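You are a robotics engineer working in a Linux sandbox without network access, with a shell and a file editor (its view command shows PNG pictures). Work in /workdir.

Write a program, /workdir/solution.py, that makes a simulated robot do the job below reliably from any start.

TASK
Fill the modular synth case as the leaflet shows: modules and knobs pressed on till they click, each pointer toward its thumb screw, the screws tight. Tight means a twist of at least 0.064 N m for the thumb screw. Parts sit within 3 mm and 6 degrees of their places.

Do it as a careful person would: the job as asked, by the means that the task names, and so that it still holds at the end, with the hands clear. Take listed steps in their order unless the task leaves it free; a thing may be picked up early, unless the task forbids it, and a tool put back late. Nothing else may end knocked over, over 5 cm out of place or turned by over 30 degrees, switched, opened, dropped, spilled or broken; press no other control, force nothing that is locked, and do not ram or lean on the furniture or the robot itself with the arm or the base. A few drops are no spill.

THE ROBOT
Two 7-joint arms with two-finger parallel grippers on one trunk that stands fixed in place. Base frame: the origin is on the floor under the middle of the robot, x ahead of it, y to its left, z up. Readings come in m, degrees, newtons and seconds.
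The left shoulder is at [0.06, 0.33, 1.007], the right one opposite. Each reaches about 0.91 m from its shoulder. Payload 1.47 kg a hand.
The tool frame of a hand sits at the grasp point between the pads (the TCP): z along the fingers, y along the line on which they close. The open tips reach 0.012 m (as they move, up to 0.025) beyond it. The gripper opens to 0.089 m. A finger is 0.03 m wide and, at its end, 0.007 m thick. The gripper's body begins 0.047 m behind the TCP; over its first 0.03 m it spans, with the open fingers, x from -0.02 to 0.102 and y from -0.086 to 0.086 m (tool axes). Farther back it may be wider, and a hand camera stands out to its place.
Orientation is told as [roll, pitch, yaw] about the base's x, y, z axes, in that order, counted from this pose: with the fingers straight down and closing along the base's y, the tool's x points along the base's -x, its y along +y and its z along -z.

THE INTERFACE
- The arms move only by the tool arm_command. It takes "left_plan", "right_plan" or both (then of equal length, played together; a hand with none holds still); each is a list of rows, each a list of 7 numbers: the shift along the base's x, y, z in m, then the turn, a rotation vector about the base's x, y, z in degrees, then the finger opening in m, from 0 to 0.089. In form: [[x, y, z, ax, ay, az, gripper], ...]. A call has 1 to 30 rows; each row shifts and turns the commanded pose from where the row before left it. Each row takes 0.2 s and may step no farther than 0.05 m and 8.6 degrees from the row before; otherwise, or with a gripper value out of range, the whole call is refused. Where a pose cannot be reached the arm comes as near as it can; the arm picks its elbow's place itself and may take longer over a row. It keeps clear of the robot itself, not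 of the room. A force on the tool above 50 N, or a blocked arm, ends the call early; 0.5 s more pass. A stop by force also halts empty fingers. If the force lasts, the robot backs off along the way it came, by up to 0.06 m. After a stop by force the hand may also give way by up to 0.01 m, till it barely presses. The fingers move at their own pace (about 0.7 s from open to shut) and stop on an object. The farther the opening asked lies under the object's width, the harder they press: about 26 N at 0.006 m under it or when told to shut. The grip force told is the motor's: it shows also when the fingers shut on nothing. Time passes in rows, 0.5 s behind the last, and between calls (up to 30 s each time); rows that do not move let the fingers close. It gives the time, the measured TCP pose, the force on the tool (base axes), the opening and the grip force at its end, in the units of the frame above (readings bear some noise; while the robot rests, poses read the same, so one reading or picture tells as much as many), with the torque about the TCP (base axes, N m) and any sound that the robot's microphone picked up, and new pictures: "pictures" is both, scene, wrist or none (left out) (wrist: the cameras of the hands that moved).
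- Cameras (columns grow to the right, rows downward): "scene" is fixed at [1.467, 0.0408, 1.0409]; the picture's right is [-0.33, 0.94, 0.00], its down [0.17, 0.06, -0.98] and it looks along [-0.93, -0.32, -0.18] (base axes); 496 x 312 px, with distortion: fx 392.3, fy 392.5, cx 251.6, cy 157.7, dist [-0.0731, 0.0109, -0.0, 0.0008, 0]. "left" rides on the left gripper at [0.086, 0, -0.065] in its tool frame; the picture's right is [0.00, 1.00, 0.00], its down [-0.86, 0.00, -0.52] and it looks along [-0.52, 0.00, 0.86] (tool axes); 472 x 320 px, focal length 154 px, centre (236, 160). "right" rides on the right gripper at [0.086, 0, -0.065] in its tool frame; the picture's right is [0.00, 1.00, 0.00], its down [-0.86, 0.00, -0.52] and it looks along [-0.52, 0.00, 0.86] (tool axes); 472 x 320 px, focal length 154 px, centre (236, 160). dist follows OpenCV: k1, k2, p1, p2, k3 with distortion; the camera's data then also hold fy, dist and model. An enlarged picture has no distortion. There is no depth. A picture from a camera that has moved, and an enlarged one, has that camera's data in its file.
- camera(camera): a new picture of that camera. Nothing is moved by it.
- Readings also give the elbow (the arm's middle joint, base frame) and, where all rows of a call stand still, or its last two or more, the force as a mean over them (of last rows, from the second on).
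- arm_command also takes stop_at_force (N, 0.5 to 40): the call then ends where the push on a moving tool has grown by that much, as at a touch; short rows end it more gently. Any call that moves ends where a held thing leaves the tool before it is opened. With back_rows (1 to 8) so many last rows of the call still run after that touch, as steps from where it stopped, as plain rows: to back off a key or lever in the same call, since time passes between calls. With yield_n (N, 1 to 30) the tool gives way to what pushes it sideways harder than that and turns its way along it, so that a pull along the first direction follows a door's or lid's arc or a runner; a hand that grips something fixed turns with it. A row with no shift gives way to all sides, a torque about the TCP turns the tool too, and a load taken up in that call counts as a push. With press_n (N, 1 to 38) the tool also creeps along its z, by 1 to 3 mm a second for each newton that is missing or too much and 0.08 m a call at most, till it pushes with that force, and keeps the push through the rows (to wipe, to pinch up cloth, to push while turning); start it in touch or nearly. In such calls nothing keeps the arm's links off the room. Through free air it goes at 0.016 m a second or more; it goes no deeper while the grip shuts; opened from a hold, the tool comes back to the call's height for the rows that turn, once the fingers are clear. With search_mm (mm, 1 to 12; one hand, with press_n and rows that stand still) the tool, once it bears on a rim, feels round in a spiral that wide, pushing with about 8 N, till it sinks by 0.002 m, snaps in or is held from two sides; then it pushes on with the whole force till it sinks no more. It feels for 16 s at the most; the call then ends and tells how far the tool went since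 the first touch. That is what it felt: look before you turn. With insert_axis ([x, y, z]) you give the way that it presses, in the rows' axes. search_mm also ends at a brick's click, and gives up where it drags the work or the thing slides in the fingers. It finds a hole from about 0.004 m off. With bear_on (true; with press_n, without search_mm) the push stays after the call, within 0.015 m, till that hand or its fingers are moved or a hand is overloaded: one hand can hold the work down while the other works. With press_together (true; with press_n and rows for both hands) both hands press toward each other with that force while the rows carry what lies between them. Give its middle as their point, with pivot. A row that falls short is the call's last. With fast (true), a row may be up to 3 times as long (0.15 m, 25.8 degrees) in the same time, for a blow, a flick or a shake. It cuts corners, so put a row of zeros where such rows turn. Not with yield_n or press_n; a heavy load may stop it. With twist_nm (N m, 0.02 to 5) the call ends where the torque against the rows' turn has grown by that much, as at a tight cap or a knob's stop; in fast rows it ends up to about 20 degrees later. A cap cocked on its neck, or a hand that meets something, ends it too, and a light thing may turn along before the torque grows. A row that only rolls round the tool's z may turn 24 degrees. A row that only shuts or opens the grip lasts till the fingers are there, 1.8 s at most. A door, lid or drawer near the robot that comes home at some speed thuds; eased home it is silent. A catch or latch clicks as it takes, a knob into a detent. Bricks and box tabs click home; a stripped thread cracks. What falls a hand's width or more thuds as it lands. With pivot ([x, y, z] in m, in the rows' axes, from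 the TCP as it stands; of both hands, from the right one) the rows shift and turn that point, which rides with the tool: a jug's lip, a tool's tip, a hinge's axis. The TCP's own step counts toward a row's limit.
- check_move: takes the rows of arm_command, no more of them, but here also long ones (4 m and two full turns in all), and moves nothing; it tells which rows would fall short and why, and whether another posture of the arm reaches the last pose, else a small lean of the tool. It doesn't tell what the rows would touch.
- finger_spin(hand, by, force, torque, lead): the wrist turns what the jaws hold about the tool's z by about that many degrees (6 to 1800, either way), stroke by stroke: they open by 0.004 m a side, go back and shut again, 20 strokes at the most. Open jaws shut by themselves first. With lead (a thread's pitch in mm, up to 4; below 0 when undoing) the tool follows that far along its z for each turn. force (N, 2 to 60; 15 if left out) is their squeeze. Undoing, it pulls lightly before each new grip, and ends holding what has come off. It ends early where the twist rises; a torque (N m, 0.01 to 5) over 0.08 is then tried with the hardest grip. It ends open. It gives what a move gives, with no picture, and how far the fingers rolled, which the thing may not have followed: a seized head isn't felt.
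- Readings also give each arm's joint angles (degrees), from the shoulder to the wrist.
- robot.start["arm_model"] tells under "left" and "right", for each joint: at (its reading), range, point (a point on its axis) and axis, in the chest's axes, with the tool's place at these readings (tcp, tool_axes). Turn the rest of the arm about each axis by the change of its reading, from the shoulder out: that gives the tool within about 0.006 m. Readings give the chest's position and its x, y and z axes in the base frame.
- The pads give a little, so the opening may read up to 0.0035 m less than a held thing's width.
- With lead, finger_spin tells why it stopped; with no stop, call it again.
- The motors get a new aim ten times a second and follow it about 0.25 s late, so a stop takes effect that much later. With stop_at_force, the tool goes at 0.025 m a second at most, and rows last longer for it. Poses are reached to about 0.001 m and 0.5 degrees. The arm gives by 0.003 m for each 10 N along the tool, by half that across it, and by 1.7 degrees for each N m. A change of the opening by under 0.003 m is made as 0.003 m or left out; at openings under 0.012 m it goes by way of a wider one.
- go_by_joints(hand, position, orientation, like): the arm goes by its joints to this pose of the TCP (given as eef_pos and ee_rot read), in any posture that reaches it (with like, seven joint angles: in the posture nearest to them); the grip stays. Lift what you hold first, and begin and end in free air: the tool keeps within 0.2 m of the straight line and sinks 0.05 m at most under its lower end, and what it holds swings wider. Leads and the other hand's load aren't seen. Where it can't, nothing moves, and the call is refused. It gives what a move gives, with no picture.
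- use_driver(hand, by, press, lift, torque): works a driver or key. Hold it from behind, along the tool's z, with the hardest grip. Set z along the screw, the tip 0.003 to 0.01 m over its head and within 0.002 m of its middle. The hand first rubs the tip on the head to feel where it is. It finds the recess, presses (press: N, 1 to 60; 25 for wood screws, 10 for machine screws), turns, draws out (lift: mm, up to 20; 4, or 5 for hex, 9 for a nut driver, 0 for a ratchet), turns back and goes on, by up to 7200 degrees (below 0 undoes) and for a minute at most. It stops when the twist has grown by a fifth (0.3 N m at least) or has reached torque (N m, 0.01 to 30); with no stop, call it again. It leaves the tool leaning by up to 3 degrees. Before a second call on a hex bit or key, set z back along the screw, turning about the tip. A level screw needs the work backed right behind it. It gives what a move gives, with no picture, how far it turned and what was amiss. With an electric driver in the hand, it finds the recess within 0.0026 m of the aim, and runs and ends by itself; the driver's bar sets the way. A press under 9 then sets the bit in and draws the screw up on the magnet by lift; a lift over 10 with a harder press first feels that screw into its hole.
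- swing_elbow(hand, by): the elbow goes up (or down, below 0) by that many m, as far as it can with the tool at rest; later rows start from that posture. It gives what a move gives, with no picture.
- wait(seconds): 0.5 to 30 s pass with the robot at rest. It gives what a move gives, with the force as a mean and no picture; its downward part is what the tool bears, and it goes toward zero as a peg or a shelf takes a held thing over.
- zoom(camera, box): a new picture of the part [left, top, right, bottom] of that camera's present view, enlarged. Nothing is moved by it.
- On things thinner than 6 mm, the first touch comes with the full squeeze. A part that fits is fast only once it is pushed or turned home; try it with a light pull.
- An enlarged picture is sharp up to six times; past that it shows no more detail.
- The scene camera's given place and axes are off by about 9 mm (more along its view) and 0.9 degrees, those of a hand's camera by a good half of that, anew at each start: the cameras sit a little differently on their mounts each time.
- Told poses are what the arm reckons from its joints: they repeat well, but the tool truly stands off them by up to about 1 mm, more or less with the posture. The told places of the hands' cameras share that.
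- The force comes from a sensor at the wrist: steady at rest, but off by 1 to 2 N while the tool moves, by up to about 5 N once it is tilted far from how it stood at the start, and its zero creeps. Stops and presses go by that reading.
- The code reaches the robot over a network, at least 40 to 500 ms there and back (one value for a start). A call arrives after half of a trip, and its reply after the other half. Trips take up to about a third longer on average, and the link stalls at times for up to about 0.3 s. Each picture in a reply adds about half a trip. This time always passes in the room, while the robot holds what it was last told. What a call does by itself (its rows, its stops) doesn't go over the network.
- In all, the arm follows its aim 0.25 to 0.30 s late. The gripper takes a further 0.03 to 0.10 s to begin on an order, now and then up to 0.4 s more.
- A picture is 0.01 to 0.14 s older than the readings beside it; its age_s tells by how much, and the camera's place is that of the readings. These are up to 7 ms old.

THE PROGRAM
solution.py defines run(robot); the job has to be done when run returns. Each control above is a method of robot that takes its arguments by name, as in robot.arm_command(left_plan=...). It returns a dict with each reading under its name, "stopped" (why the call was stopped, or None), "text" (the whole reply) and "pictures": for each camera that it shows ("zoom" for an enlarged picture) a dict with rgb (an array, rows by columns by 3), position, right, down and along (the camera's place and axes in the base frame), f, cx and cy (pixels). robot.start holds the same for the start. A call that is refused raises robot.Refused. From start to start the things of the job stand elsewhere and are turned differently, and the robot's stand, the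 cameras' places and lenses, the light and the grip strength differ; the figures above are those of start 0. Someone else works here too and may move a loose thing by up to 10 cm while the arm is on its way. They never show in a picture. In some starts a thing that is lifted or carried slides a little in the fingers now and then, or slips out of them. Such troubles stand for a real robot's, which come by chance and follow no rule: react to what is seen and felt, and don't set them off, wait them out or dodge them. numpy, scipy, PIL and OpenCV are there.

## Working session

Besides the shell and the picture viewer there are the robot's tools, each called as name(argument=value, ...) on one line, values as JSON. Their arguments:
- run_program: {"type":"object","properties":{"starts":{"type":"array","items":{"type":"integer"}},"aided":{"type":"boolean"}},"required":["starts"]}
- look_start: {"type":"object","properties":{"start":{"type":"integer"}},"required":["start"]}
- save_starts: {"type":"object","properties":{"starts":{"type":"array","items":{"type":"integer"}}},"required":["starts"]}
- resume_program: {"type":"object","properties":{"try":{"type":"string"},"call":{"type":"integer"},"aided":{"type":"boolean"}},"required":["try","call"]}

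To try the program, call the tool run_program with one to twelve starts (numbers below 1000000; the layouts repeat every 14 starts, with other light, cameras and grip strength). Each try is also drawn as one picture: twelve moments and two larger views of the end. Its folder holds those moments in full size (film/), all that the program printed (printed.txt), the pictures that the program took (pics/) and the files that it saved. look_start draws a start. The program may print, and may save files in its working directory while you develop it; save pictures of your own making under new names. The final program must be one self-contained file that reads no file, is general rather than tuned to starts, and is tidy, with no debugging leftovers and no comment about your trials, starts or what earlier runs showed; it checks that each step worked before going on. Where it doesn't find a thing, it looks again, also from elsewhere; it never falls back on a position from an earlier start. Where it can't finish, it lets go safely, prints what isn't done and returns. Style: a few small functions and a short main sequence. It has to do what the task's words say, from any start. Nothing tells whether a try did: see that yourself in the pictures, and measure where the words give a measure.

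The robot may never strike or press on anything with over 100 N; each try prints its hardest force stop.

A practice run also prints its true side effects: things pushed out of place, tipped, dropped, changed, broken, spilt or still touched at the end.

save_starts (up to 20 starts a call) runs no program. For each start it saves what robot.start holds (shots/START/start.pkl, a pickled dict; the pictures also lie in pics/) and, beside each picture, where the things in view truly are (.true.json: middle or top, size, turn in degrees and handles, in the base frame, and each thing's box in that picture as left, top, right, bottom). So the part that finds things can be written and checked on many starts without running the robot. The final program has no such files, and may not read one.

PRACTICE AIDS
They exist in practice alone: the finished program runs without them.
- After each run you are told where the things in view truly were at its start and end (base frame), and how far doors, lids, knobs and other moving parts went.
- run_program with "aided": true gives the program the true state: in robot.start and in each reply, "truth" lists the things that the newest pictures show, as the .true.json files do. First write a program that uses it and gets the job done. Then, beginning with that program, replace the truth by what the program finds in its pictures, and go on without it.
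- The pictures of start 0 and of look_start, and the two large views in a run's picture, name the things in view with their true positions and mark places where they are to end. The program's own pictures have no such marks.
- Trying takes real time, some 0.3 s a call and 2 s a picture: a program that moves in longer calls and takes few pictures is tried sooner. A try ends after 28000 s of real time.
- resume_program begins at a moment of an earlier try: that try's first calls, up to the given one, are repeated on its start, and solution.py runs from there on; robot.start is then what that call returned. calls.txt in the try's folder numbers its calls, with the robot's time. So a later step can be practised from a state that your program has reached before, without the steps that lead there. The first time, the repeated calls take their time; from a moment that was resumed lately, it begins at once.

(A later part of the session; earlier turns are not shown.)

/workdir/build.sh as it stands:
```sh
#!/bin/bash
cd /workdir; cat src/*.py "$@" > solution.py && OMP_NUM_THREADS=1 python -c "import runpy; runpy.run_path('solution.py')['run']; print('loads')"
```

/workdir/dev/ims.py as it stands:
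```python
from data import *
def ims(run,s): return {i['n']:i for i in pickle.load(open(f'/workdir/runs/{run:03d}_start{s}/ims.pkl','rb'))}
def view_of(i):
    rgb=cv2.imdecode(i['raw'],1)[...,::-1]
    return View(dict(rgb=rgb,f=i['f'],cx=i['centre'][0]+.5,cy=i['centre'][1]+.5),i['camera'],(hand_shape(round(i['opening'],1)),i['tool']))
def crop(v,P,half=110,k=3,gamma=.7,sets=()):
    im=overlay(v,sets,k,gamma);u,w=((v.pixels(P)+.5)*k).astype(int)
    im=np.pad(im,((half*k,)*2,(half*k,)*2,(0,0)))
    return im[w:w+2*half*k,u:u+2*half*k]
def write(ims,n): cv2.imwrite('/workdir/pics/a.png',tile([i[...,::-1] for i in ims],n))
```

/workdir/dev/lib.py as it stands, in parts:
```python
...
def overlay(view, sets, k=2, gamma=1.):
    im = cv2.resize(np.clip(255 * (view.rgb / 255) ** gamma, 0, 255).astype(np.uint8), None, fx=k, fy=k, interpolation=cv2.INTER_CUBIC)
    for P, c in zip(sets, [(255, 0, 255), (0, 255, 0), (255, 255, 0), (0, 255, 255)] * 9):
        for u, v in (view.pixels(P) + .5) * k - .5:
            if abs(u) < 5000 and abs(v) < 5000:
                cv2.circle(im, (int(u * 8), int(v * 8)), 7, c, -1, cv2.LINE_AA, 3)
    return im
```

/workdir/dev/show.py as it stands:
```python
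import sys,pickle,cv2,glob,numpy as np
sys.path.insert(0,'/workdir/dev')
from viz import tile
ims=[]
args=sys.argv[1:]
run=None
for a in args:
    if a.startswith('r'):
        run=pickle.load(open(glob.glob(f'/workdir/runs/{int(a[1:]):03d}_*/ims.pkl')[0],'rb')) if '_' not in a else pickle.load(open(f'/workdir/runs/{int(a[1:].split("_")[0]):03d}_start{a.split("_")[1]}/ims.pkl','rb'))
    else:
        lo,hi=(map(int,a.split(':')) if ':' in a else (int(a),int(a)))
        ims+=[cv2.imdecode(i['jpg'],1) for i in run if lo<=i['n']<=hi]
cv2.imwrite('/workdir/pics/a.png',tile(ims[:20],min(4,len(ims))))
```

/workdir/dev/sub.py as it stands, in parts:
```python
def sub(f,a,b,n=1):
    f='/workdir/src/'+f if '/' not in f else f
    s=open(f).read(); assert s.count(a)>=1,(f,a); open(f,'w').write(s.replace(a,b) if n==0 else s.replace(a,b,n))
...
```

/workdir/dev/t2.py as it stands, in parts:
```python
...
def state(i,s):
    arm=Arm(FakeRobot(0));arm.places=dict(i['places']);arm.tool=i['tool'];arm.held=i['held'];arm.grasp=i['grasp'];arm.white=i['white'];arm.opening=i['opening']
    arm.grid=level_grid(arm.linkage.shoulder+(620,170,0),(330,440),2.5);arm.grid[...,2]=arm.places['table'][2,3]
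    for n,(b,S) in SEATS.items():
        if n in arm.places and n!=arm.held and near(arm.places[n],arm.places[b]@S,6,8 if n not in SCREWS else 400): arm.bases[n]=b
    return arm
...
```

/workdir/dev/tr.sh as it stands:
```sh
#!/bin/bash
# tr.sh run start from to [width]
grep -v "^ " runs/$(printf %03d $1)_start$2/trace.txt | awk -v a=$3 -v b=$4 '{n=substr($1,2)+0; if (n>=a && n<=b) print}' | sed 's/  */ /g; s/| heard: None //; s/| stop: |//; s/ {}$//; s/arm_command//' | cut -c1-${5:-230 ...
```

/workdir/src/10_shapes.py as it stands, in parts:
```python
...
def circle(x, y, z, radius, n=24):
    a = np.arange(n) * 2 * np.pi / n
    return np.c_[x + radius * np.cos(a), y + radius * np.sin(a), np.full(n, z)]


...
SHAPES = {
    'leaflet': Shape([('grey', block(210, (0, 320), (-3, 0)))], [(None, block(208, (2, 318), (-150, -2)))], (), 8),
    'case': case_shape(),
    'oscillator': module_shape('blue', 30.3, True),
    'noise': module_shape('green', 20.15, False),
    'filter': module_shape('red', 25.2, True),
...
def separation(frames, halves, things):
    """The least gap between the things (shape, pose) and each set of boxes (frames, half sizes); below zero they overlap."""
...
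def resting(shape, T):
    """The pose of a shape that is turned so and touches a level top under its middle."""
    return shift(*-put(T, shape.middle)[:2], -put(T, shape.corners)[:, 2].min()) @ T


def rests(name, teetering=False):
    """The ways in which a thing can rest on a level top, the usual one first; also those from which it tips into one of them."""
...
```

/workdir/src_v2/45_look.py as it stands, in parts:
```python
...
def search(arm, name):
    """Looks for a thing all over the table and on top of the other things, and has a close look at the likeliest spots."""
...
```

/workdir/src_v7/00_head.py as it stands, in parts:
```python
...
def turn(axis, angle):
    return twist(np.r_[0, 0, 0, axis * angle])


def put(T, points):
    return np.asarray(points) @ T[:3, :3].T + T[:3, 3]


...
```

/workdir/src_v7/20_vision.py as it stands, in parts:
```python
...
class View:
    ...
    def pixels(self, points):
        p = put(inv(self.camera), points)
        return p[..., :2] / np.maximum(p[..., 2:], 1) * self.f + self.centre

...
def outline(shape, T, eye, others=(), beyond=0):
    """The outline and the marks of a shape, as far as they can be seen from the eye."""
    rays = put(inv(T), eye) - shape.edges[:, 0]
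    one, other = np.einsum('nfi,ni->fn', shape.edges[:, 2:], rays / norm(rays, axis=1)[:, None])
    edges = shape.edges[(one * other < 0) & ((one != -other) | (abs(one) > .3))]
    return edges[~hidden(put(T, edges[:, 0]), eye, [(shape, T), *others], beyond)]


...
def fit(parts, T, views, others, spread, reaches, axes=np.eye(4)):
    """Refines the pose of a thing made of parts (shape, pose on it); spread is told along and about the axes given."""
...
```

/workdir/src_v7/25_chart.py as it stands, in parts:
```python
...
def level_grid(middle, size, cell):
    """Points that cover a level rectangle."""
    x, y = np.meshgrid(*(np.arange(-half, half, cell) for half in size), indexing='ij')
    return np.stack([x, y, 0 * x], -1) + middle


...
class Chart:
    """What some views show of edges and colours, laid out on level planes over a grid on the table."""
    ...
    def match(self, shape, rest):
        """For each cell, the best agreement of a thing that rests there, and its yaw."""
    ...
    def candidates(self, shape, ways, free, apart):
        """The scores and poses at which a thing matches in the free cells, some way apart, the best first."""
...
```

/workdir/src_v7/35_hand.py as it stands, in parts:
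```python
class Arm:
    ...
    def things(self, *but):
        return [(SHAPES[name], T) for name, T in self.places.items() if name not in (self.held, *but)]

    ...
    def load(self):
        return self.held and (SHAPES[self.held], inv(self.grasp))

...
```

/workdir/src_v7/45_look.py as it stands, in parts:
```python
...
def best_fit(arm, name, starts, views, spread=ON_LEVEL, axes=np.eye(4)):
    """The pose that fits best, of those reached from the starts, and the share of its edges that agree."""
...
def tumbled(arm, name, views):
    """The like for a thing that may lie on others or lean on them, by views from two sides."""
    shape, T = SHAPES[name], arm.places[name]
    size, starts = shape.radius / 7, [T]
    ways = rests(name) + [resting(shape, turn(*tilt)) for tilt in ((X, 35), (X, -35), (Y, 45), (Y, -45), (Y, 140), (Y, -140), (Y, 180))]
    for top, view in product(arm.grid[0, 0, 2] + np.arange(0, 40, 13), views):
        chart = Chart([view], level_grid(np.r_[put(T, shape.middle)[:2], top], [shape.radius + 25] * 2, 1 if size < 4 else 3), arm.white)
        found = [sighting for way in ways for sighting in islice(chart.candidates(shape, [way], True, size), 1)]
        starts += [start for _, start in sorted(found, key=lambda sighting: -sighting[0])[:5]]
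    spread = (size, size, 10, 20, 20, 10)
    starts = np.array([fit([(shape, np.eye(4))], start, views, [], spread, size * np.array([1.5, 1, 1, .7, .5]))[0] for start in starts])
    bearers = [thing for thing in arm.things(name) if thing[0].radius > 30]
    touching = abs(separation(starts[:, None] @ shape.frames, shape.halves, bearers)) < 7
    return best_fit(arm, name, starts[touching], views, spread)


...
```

View /workdir/pics/a.png

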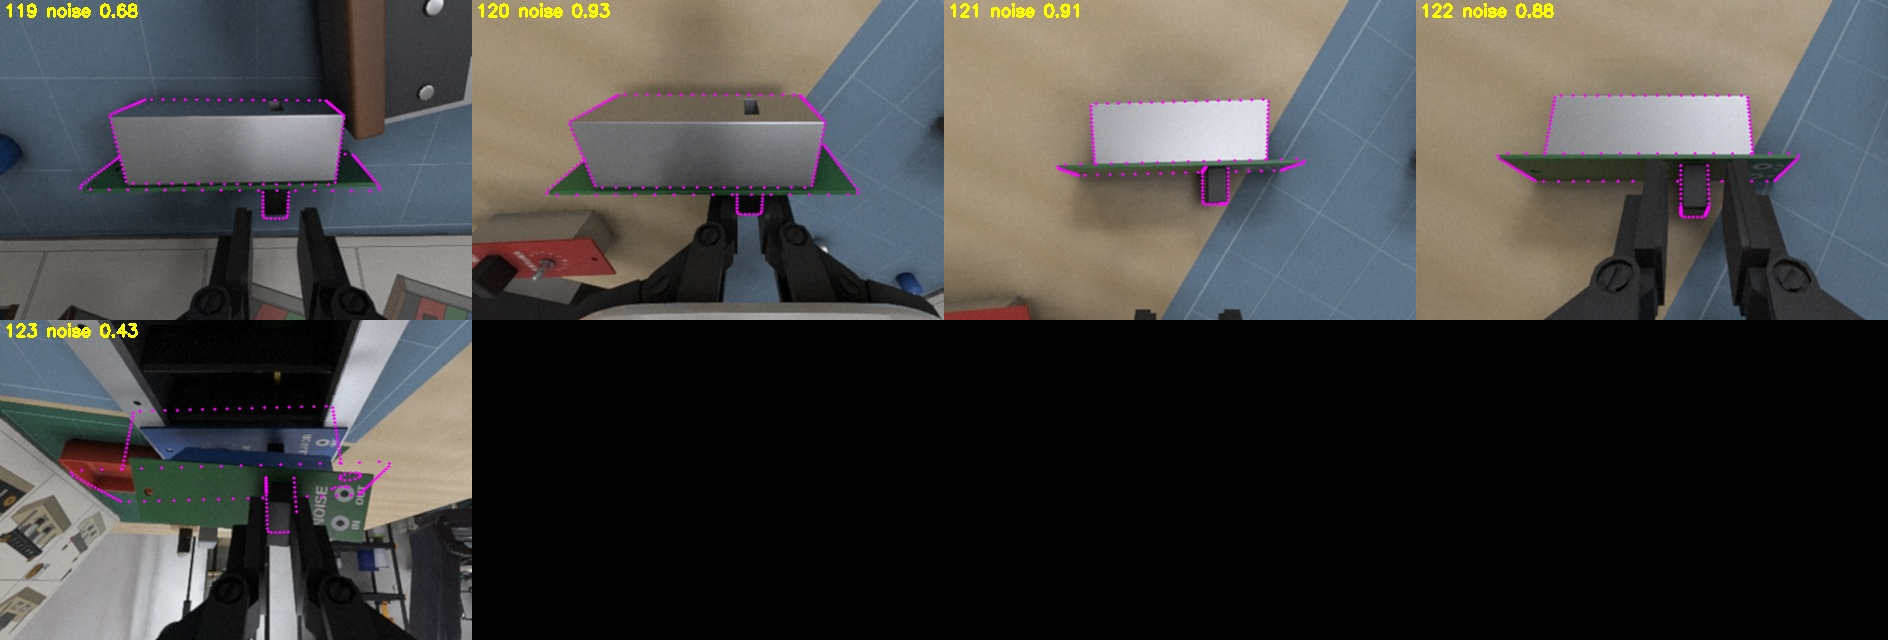

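View /workdir/runs/040_start408/film.png

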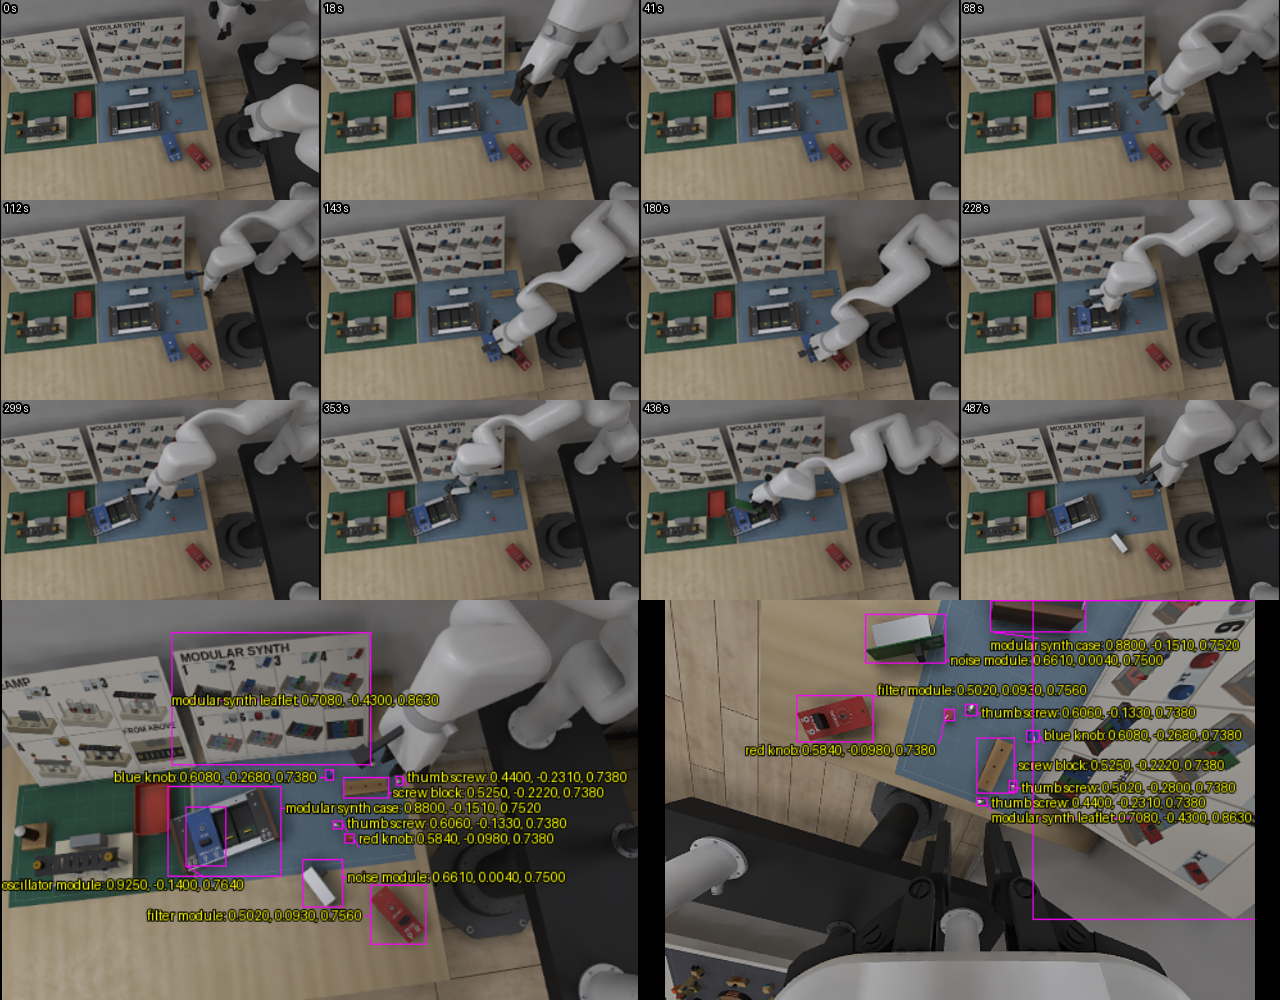

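```bash
cd /workdir && tail -1 runs/040_start409/printed.txt | cut -c1-500; dev/tr.sh 40 409 70 200 150 | grep -vE "oscillator 0\.[1-4]" | head -40; dev/tr.sh 40 400 150 170 150 | head -24
```

```text
troubles: ['[84] DROP osc', '[84] dropped', '[171] the oscillator is no longer where it was', '[251] the oscillator was not found', '[339] the fingers missed the oscillator', '[417] the fingers missed the oscillator', '[501] the fingers missed the oscillator', '[584] the fingers missed the oscillator'] clock 1247.0 calls 592
[71 t123] fit 95 oscillator 0.99 [569. -67.8 755. ] d [-1. -0.3 -0.8 -0. 0. -1.4]
[71 t123] plan oscillator w26 c0.74 t5@-87 > t5@92 case [ 696.7 -129.7 797.7] True 48.6s
[77 t142] fit 96 oscillator 0.88 [569.3 -69. 754.9] d [ 0.4 -1.2 -0. -0. 0. 0. ]
[84 t153] DROP oscillator 8 25 [627.9 -83.6 859.1]
[84 t153] !! TROUBLE dropped
[84 t153] recover q [22. 36. 2. 84. -2. 62. 9.]
[85 t154] let_go q [22. 36. 2. 84. -2. 62. 9.]
[86 t155] *  {'yield_n': 2} | stop: F [-0.1, -0.1, 0.2] T [0.01, -0.02, 0.0] p [0.6279, -0.0836, 0.8591] w 0.0 q [22.2, 36.1, 2.1, 84.1, -2.3, 61.5, 8
[88 t157] locate case q [22. 35. 2. 82. -2. 65. 9.]
[91 t160] fit 97 case 0.99 [ 741.8 -107.7 751.7] d [ 0.1 -0.2 0.1 0. 0. -0.1]
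[91 t160] plug_in oscillator q [16. 26. 2. 99. -1. 39. 1.]
[91 t160] locate oscillator q [16. 26. 2. 99. -1. 39. 1.]
[98 t170] survey q [ 12. 8. 8. 119. 0. 38. -64.]
[126 t233] fit 118 oscillator 0.52 [651.8 -99.2 792.6] d [ 6.8 15.8 0. 0. -0. 83.8]
[130 t248] fit 120 oscillator 0.61 [ 717.8 -166.8 799.4] d [ 20.3 -1.9 0.1 0. 0. -179.9]
[161 t328] plan oscillator w12 c0.38 t55@92 > t30@2 case [ 690.9 -129.5 801.9] True 0.2s
[171 t358] !! TROUBLE the oscillator is no longer where it was
[171 t358] recover q [-3. 51. -4. 74. 60. 78. 56.]
[172 t359] let_go q [-3. 51. -4. 74. 60. 78. 56.]
[173 t360] *  {'yield_n': 2} | stop: F [-0.1, -0.1, 0.5] T [-0.09, 0.0, 0.02] p [0.6992, -0.2049, 0.8439] w 0.0207 q [-2.7, 50.7, -4.4, 74.1, 59.6, 77
[175 t362] locate case q [-3. 48. -4. 75. 59. 79. 58.]
[180 t372] fit 133 case 0.93 [ 741.6 -107.7 751.6] d [-0.2 -0. -0.1 -0. -0. -0. ]
[180 t372] plug_in oscillator q [24. 26. -6. 99. 4. 40. -3.]
[180 t372] locate oscillator q [24. 26. -6. 99. 4. 40. -3.]
[186 t381] fit 135 oscillator 0.50 [ 691.9 -163.9 799.3] d [ -25.8 2.9 -0. 6.6 -179.2 15.7]
[186 t381] fit 136 oscillator 0.54 [ 737.7 -162.3 802.5] d [ 19.9 4.5 3.2 -172. -6.8 -13.8]
[186 t381] survey q [ 10. 22. 1. 101. 1. 43. -64.]
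[153 t296] DROP noise 19 26 [641.8 -84.6 826. ]
[153 t296] !! TROUBLE dropped
[153 t296] recover q [ 10. 57. 24. 56. -16. 84. 29.]
[157 t302] *  {} | stop: F [-5.8, 4.9, 1.0] T [0.15, 0.19, 0.03] p [0.684, -0.11, 0.8344] w 0.032 q [8.5, 56.4, 18.2, 54.6, -9.9, 78.2, 53.6]
[162 t313] *  {} | stop: F [-2.6, 2.5, 5.8] T [-0.16, -0.02, -0.07] p [0.8517, -0.2904, 0.7941] w 0.032 q [3.6, 67.5, -2.5, 47.4, 6.0, 44.4, 157.0]
[162 t313] !! TROUBLE the hand did not get to its place
[162 t313] recover q [ 4. 68. -2. 47. 6. 44. 157.]
[163 t314] *  {} | stop: F [-2.1, 2.3, 5.7] T [-0.18, -0.03, -0.07] p [0.8518, -0.2907, 0.7941] w 0.032 q [3.6, 67.5, -2.5, 47.4, 6.0, 44.4, 157.0]
[166 t318] *  {} | stop: F [-2.0, 1.4, 9.4] T [-0.32, 0.04, -0.06] p [0.8519, -0.2908, 0.7923] w 0.032 q [3.8, 67.7, -3.0, 47.2, 6.2, 44.3, 156.9]
[166 t318] !! TROUBLE the hand did not get to its place
[166 t318] recover q [ 4. 68. -3. 47. 6. 44. 157.]
[167 t319] *  {} | stop: F [-1.6, 1.5, 9.6] T [-0.35, 0.05, -0.06] p [0.852, -0.2909, 0.7923] w 0.032 q [3.8, 67.7, -3.0, 47.3, 6.2, 44.2, 156.8]
[170 t323] *  {} | stop: F [-2.7, 0.7, 8.6] T [-0.34, 0.08, -0.06] p [0.8511, -0.2911, 0.7912] w 0.032 q [3.8, 67.6, -3.0, 47.6, 6.5, 44.2, 156.6]
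```

View /workdir/runs/040_start409/film.png

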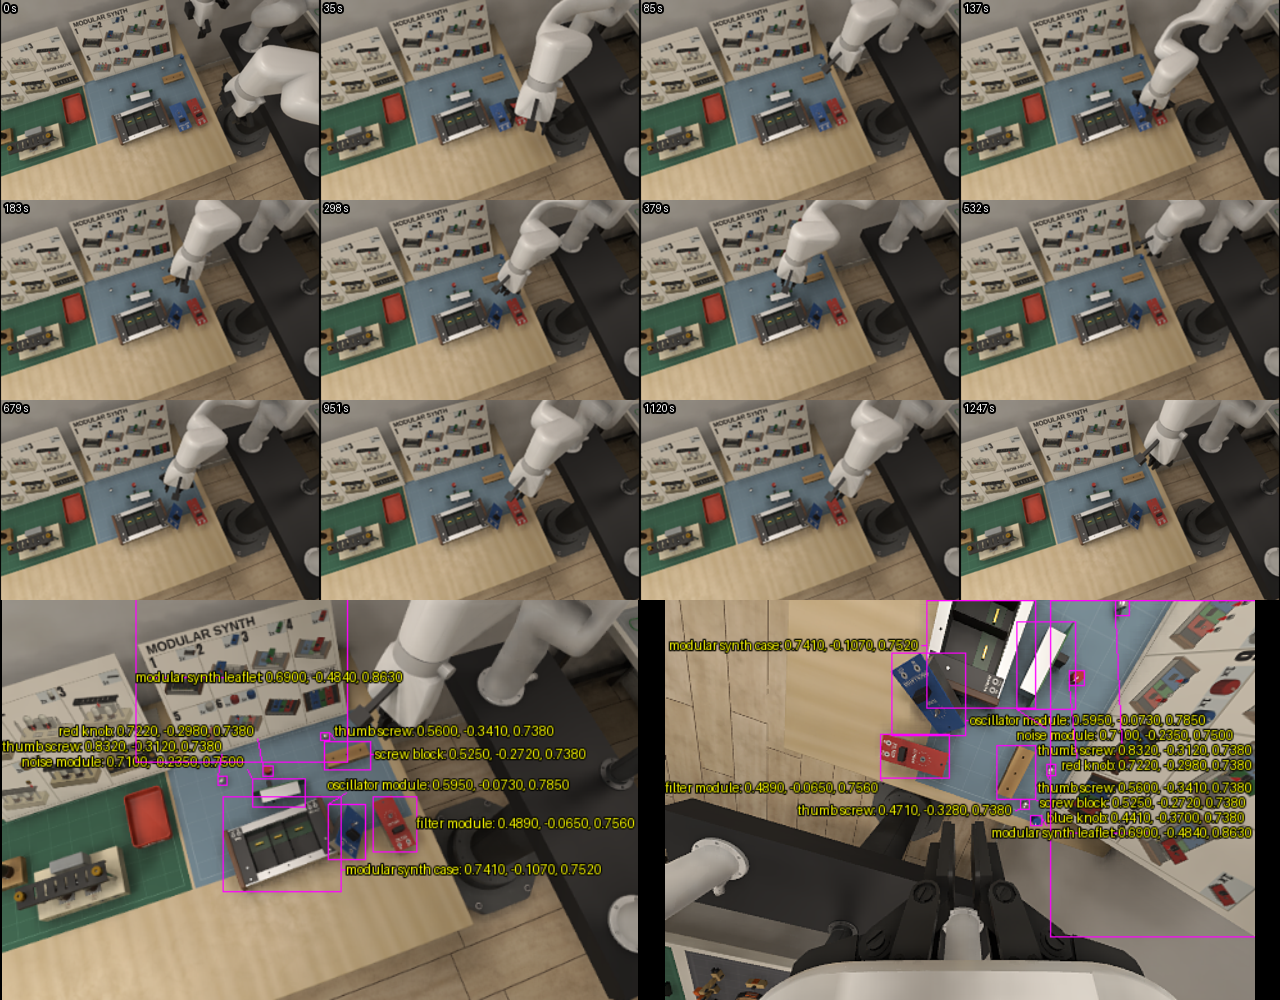

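```bash
cd /workdir && grep -E "fit (98|99|100|101) " runs/040_start409/trace.txt; python dev/show.py r40_409 98:99 118:121 >/dev/null; cat dev/surv.py | head -40; ls dev | tr '\n' ' '
```

```text
[94 t164]   fit 98 oscillator  0.31 [640.4 -87.4 799.2] d [ 30.1   2.   -2.5 -78.1  50.9 -78. ]
[98 t170]   fit 99 oscillator  0.27 [639.5 -85.6 799.2] d [ 29.1   3.7  -2.4 -81.1 -22.   -1. ]
[98 t170]   fit 100 oscillator  0.41 [601.4 -66.7 786.2] d [  -8.9   22.6  -15.5   86.2 -141.3   10.8]
[118 t201]   fit 101 oscillator  0.33 [ 594.3 -112.1  759.7] d [-16.1 -22.8 -42.  -79.8  45.5 -72.8]
from ims import *
import os
def cam_of(j):
    axes=Rotation.from_matrix(np.transpose([j['right'],j['down'],j['along']])).as_matrix()
    return pose(np.multiply(j['position'],1000),axes)
def surv(run,s,first=10,n=9):
    d=f'/workdir/runs/{run:03d}_start{s}/'
    I=ims(run,s);i=I[min(I)];M=inv(i['tool'])@i['camera']
    arm=Arm(FakeRobot(s)) if os.path.exists(f'/workdir/shots/{s}') else Arm(FakeRobot(0))
    M0=arm.mount
    fs=[f for f in sorted(glob.glob(d+'pics/*_zoom.json')) if int(os.path.basename(f).split('_')[0])>=first][:n]
    views=[]
    for f in fs:
        j=json.load(open(f));tool=cam_of(j)@inv(M0);j['rgb']=cv2.imread(f[:-4]+'png')[...,::-1]
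        views.append(View(j,tool@M,(hand_shape(88),tool)))
    arm.mount=M;arm.white=i['white'];arm.places=dict(i['places'])
    arm.grid=level_grid(arm.linkage.shoulder+(620,170,0),(330,440),2.5);arm.grid[...,2]=arm.places['table'][2,3]
    return arm,views
if __name__=='__main__':
    arm,views=surv(int(sys.argv[1]),int(sys.argv[2]),int(sys.argv[3]),int(sys.argv[4]))
    write([v.rgb.astype(np.uint8) for v in views],3)
def survey_calls(run,s):
    """call numbers of the first survey's zooms"""
    z=[int(l.split()[0]) for l in open(f'/workdir/runs/{run:03d}_start{s}/calls.txt') if 'zoom' in l]
    return z[3:12]
def first_survey(run,s):
    arm,views=surv(run,s,0,12)
    return arm,views[3:]
def surveys(run,s): return [(S['call'],[view_of(v) for v in S['views']]) for S in pickle.load(open(f'/workdir/runs/{run:03d}_start{s}/surveys.pkl','rb'))]
base.py data.py drop.py drop2.py e1.py e10.py e11.py e12.py e13.py e2.py e3.py e4.py e5.py e6.py e7.py e8.py e9.py edgeviz.py first.pkl fit.py flip.py ims.py joint.pkl kin.py lib.py mkresume.py modonly.py noscrews.py post1.py press_stats.py probe.py resume.py show.py sol_a.py sol_v5_trace.py sub.py surv.py t.py t1.py t10.py t11.py t12.py t13.py t14.py t15.py t16.py t17.py t18.py t19.py t2.py t20.py t21.py t22.py t23.py t24.py t25.py t26.py t3.py t30.py t31.py t32.py t4.py t5.py t6.py t7.py t8.py t9.py t_cal.py t_joint.py t_lay.py t_plan.py t_screw.py tr.sh trace.py viz.py x_arm.py 
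```

View /workdir/pics/a.png

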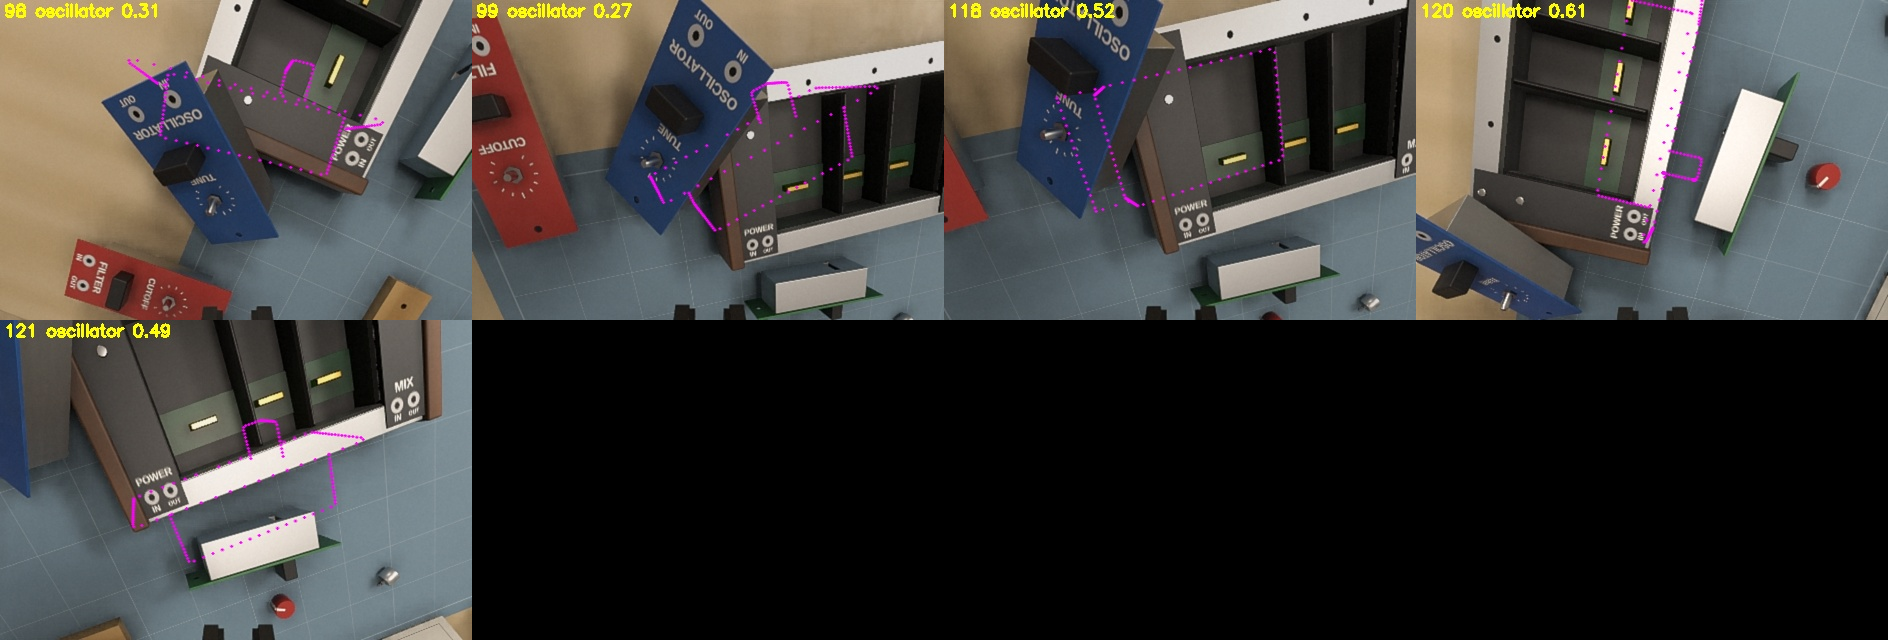

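```bash
cd /workdir && ./build.sh && cd dev && cat ims.py | head -20; cat > t33.py <<'E'
from t2 import *
import re
cases=[]
for d in sorted(glob.glob('/workdir/runs/0[23][0-9]_start*')+glob.glob('/workdir/runs/040_start*')):
    if not os.path.exists(d+'/trace.txt'): continue
    L=[re.match(r'\[(\d+) t\d+\]\s+fit (\d+) (oscillator|noise|filter)\s+([\d.]+) \[(.*?)\]',l) for l in open(d+'/trace.txt')]
    L=[m for m in L if m]
    run,s=map(int,re.search(r'(\d+)_start(\d+)',d).groups())
    got=0
    for a,b,c in zip(L,L[1:],L[2:]):
        if b[1]==c[1] and a[1]!=b[1] and int(c[2])==int(a[2])+2 and a[3]==b[3]==c[3] and int(b[1])-int(a[1])<9 and got<2 and int(a[1])>60:
            got+=1;cases.append((run,s,int(a[2]),c[3],float(c[4])));print(run,s,a[2],c[3],a[4],b[4],c[4],c[5])
pickle.dump(cases,open('tumb.pkl','wb'))
E
python t33.py
```

```text
loads
from data import *
def ims(run,s): return {i['n']:i for i in pickle.load(open(f'/workdir/runs/{run:03d}_start{s}/ims.pkl','rb'))}
def view_of(i):
    rgb=cv2.imdecode(i['raw'],1)[...,::-1]
    return View(dict(rgb=rgb,f=i['f'],cx=i['centre'][0]+.5,cy=i['centre'][1]+.5),i['camera'],(hand_shape(round(i['opening'],1)),i['tool']))
def crop(v,P,half=110,k=3,gamma=.7,sets=()):
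    im=overlay(v,sets,k,gamma);u,w=((v.pixels(P)+.5)*k).astype(int)
    im=np.pad(im,((half*k,)*2,(half*k,)*2,(0,0)))
    return im[w:w+2*half*k,u:u+2*half*k]
def write(ims,n): cv2.imwrite('/workdir/pics/a.png',tile([i[...,::-1] for i in ims],n))
25 14 94 oscillator 0.57 0.46 0.56  419.3 -245.8  766. 
25 14 143 oscillator 0.55 0.55 0.94  720.6 -177.7  791.7
25 16 106 oscillator 0.37 0.50 0.51 501.7  93.4 754.3
25 16 162 oscillator 0.38 0.40 0.82 734.3 -15.3 774.5
25 17 56 oscillator 0.65 0.62 0.68 579.4 -32.2 754.7
25 17 84 oscillator 0.51 0.44 0.66 692.1 -76.8 794.6
25 20 58 noise 0.56 0.65 0.93  914.8 -258.2  753.8
25 20 63 noise 0.49 0.47 0.77  937.5 -314.   752.8
25 22 55 oscillator 0.41 0.44 0.81 626.5 -77.6 755.9
25 25 54 oscillator 0.47 0.51 0.87  697.2 -205.8  798.7
25 25 58 oscillator 0.54 0.55 0.90  697.5 -206.   798.5
27 14 105 noise 0.55 0.46 0.96  658.2 -256.4  753.1
27 14 118 filter 0.41 0.48 0.88  772.5 -256.4  777.9
27 22 127 noise 0.46 0.43 0.85 618.3 -22.7 752.3
27 32 99 noise 0.66 0.49 0.67 558.5 -76.6 750.5
27 32 118 noise 0.64 0.51 0.56 559.  -77.2 747.4
27 37 115 oscillator 0.49 0.43 0.37  883.  -246.6  799. 
27 37 118 oscillator 0.45 0.48 0.43  521.6 -247.6  770. 
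29 102 103 noise 0.27 0.27 0.47 885.1 -60.9 755.2
29 102 130 noise 0.41 0.48 0.79  679.8 -118.6  792.3
31 102 106 noise 0.54 0.38 0.90  847.5 -155.8  749.6
32 123 108 filter 0.32 0.28 0.99  591.4 -154.1  754.7
32 124 101 noise 0.26 0.39 0.64  594.9 -125.8  756.6
32 124 123 noise 0.47 0.56 0.44 784.  -47.5 792.2
33 208 116 filter 0.30 0.30 0.92 473.1  10.8 755.5
34 300 95 oscillator 0.45 0.42 0.89  457.2 -160.1  754.7
34 307 116 filter 0.23 0.17 0.36 519.7 -23.8 756.5
36 300 102 oscillator 0.54 0.45 0.96  505.7 -113.2  758.5
36 300 122 noise 0.49 0.44 0.86  576.4 -149.3  754.1
36 302 101 oscillator 0.47 0.52 0.92 594.5 -15.6 754.8
36 302 136 filter 0.59 0.53 0.86  523.9 -166.7  754.7
36 304 132 filter 0.46 0.57 0.64  636.2 -235.7  769.3
36 304 151 filter 0.64 0.61 0.83  637.2 -234.6  759.7
37 300 102 oscillator 0.57 0.53 0.98  497.  -121.2  755.1
37 300 115 noise 0.59 0.44 0.68  949.5 -190.8  756. 
37 302 98 oscillator 0.50 0.48 0.70 544.7   0.5 749.7
37 302 124 noise 0.46 0.48 0.77 566.4  25.2 752.7
37 304 98 oscillator 0.46 0.49 0.99  589.2 -219.9  752. 
37 304 103 oscillator 0.66 0.62 0.81  604.7 -253.9  752.4
38 300 121 noise 0.47 0.57 0.84 551.6 -70.  747.1
38 300 126 noise 0.54 0.58 0.95  530.4 -180.7  754.4
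40 400 99 oscillator 0.28 0.26 0.96  691.1 -105.   792.6
40 400 112 noise 0.37 0.31 0.84  895.3 -285.5  748.6
40 401 100 oscillator 0.30 0.23 0.94  753.7 -275.1  790.6
40 401 117 noise 0.59 0.48 0.46  745.  -287.1  802.1
40 402 101 oscillator 0.49 0.49 0.83  621.5 -164.4  755.4
40 402 114 noise 0.45 0.37 0.96  893.6 -323.8  753.8
40 403 97 oscillator 0.38 0.33 0.95  697.8 -246.3  795.1
40 403 110 noise 0.43 0.38 0.51  688.6 -257.8  794. 
40 404 98 oscillator 0.35 0.40 0.94 650.5  99.5 754. 
40 404 103 oscillator 0.21 0.22 0.99 651.   87.8 754.6
40 405 99 oscillator 0.40 0.42 0.94  683.1 -205.   794.6
40 405 112 noise 0.28 0.32 0.44  803.1 -270.   802.7
40 406 101 oscillator 0.38 0.46 0.95  613.7 -236.3  755. 
40 407 99 oscillator 0.44 0.36 0.94  566.5 -111.3  755. 
40 407 112 noise 0.53 0.55 0.84  831.9 -195.6  794.6
40 408 116 noise 0.38 0.41 0.85  733.6 -266.4  750. 
40 409 98 oscillator 0.31 0.27 0.41 601.4 -66.7 786.2
40 409 117 oscillator 0.43 0.52 0.40 577.2 -68.7 750.5
40 410 99 oscillator 0.44 0.49 0.96 569.9 -25.1 754.1
40 410 116 noise 0.41 0.43 0.87  537.2 -130.3  758. 
40 413 98 oscillator 0.34 0.35 0.95  739.6 -182.1  794.9
40 413 111 noise 0.60 0.42 0.58  780.3 -289.3  791.2
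```

```bash
cd /workdir/dev && cat > t34.py <<'E'
from t2 import *
import time
cases=[c for c in pickle.load(open('tumb.pkl','rb')) if c[4]<.8 and c[0]>=27]
def tumbled2(arm, name, views):
    shape, T = SHAPES[name], arm.places[name]
    size, starts = shape.radius / 7, [T]
    ways = rests(name) + [resting(shape, turn(axis, 40)) for axis in circle(0, 0, 0, 1, 8)] + [resting(shape, turn(Y, a)) for a in (140, -140)]
    for top, view in product(arm.grid[0, 0, 2] + np.arange(0, 40, 13), views):
        chart = Chart([view], level_grid(np.r_[put(T, shape.middle)[:2], top], [shape.radius + 25] * 2, 1 if size < 4 else 3), arm.white)
        found = [sighting for way in ways for sighting in islice(chart.candidates(shape, [way], True, size), 1)]
        starts += [start for _, start in sorted(found, key=lambda sighting: -sighting[0])[:6]]
    spread = (size, size, 10, 20, 20, 10)
    starts = np.array([fit([(shape, np.eye(4))], start, views, [], spread, size * np.array([1.5, 1, 1, .7, .5]))[0] for start in starts])
    bearers = [thing for thing in arm.things(name) if thing[0].radius > 30]
    touching = abs(separation(starts[:, None] @ shape.frames, shape.halves, bearers)) < 7
    return best_fit(arm, name, starts[touching], views, spread)
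out=[]
for run,s,n,name,sh in cases[int(sys.argv[1])::2]:
    I=ims(run,s);a,b=I[n],I[n+1];arm=state(a,0);arm.held=None;V=[view_of(a),view_of(b)]
    t=time.time();T,share=tumbled2(arm,name,V)
    print(run,s,n,name,sh,round(share,2),round(time.time()-t),flush=True)
    out.append(overlay(V[0],[(SHAPES[name],T)] if T is not None else [],1,.8) if 0 else V[0].rgb.astype(np.uint8).copy())
    if T is not None:
        for u,w in V[0].pixels(put(T,outline(SHAPES[name],T,V[0].camera[:3,3])[:,0])): cv2.circle(out[-1],(int(u),int(w)),1,(255,0,255),-1)
    cv2.putText(out[-1],f'{run} {s} {n} {share:.2f}',(4,16),0,.55,(255,255,0),2)
pickle.dump(out,open(f'/tmp/o{sys.argv[1]}.pkl','wb'))
E
(OMP_NUM_THREADS=1 python t34.py 0 > /tmp/a0 2>&1 & OMP_NUM_THREADS=1 python t34.py 1 > /tmp/a1 2>&1; wait); cat /tmp/a0 /tmp/a1; python - <<'E'
from t2 import *
write([cv2.resize(i,None,fx=.7,fy=.7) for k in '01' for i in pickle.load(open(f'/tmp/o{k}.pkl','rb'))],5)
E
```

```text
27 32 99 noise 0.67 0.7 11
27 37 115 oscillator 0.37 0.41 10
29 102 103 noise 0.47 0.61 11
32 124 101 noise 0.64 0.97 12
34 307 116 filter 0.36 0.45 12
37 300 115 noise 0.68 0.67 11
37 302 124 noise 0.77 0.56 10
40 403 110 noise 0.51 0.89 11
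40 409 98 oscillator 0.41 0.86 11
40 413 111 noise 0.58 0.55 12
27 32 118 noise 0.56 0.8 11
27 37 118 oscillator 0.43 0.86 12
29 102 130 noise 0.79 0.78 11
32 124 123 noise 0.44 0.51 11
36 304 132 filter 0.64 0.64 11
37 302 98 oscillator 0.7 0.71 11
40 401 117 noise 0.46 0.39 11
40 405 112 noise 0.44 0.42 11
40 409 117 oscillator 0.4 0.6 11
```

View /workdir/pics/a.png

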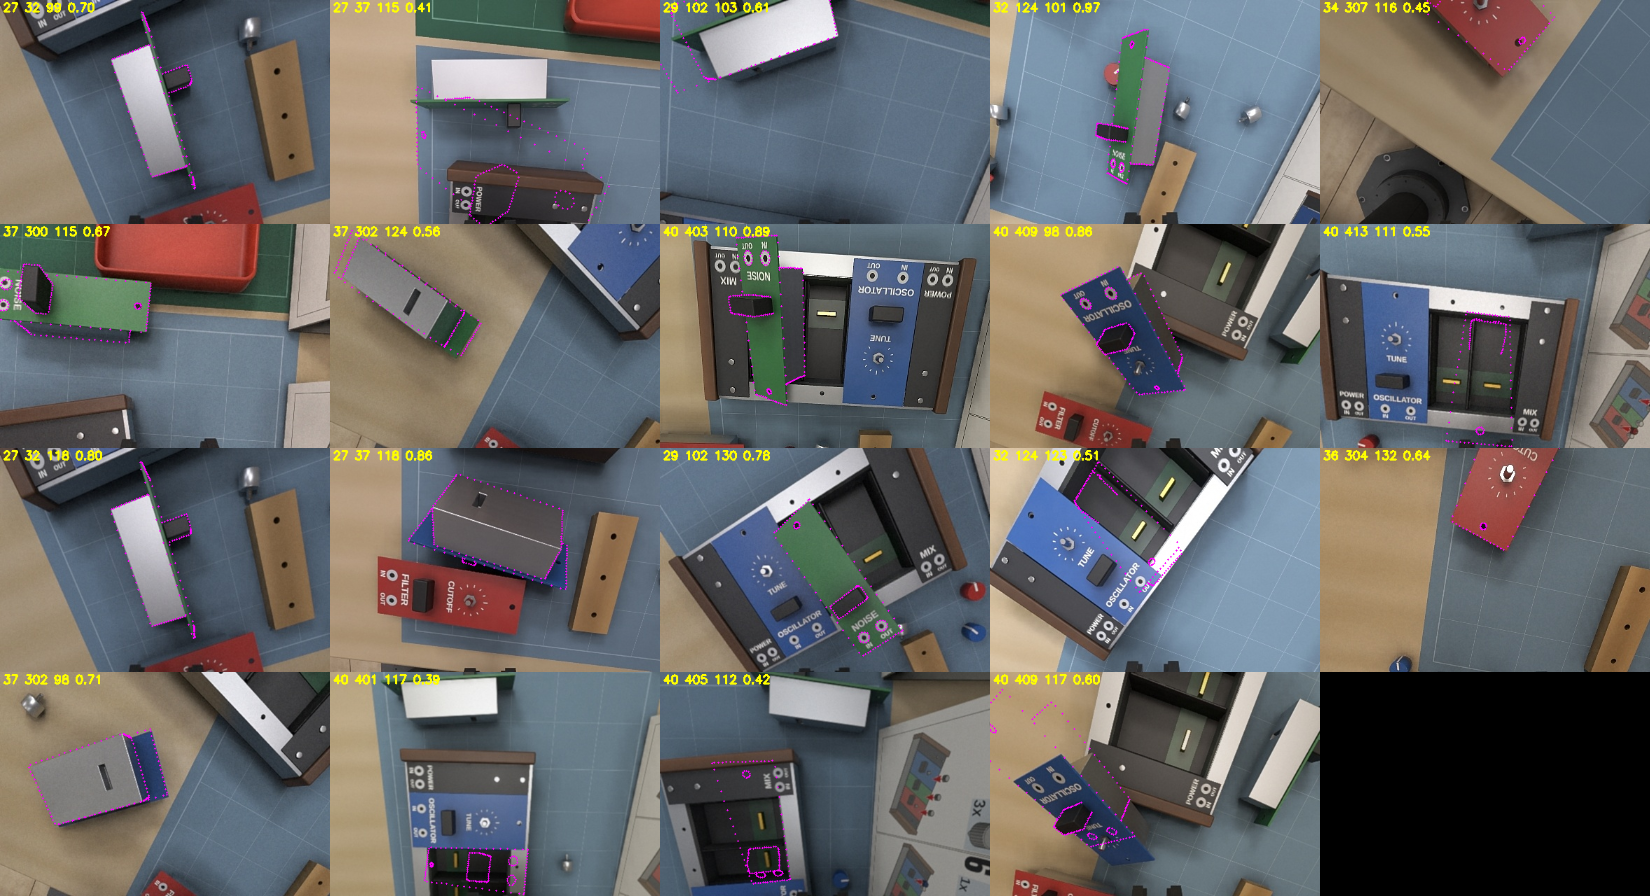

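```bash
cd /workdir && python - <<'E'
import sys; sys.path.insert(0,'dev')
from sub import *
sub('45_look.py',"""    ways = rests(name) + [resting(shape, turn(*tilt)) for tilt in ((X, 35), (X, -35), (Y, 45), (Y, -45), (Y, 140), (Y, -140), (Y, 180))]
""","""    ways = rests(name) + [resting(shape, turn(axis, tilt)) for axis, tilt in (*product(circle(0, 0, 0, 1, 8), [40]), (Y, 140), (Y, -140))]
""")
sub('45_look.py',"""        starts += [start for _, start in sorted(found, key=lambda sighting: -sighting[0])[:5]]
""","""        starts += [start @ turn(Z, flip) for _, start in sorted(found, key=lambda sighting: -sighting[0])[:6] for flip in (0, 180)]
""")
E
./build.sh; cd dev; sed -i 's/T,share=tumbled2(/T,share=tumbled(/; s/if c\[4\]<.8 and c\[0\]>=27/if c[0]>=27 and (c[4]<.8 or c[0]==40)/' t34.py; (OMP_NUM_THREADS=1 python t34.py 0 > /tmp/a0 2>&1 & OMP_NUM_THREADS=1 python t34.py 1 > /tmp/a1 2>&1; wait); cat /tmp/a0 /tmp/a1 | paste - - -
```

```text
loads
27 32 99 noise 0.67 0.7 13	27 37 115 oscillator 0.37 0.42 12	29 102 103 noise 0.47 0.61 12
32 124 101 noise 0.64 0.97 14	34 307 116 filter 0.36 0.45 12	37 300 115 noise 0.68 0.67 13
37 302 124 noise 0.77 0.57 12	40 400 112 noise 0.84 0.83 12	40 401 117 noise 0.46 0.46 11
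40 402 114 noise 0.96 0.95 13	40 403 110 noise 0.51 0.89 14	40 404 103 oscillator 0.99 0.99 13
40 405 112 noise 0.44 0.42 12	40 407 99 oscillator 0.94 0.91 14	40 408 116 noise 0.85 0.85 14
40 409 117 oscillator 0.4 0.6 13	40 410 116 noise 0.87 0.86 14	40 413 111 noise 0.58 0.55 14
27 32 118 noise 0.56 0.8 14	27 37 118 oscillator 0.43 0.86 14	29 102 130 noise 0.79 0.78 14
32 124 123 noise 0.44 0.51 13	36 304 132 filter 0.64 0.64 13	37 302 98 oscillator 0.7 0.71 13
40 400 99 oscillator 0.96 0.95 13	40 401 100 oscillator 0.94 0.95 13	40 402 101 oscillator 0.83 0.87 13
40 403 97 oscillator 0.95 0.95 12	40 404 98 oscillator 0.94 0.93 12	40 405 99 oscillator 0.94 0.94 13
40 406 101 oscillator 0.95 0.91 13	40 407 112 noise 0.84 0.82 13	40 409 98 oscillator 0.41 0.86 14
40 410 99 oscillator 0.96 0.96 13	40 413 98 oscillator 0.95 0.94 14	
```

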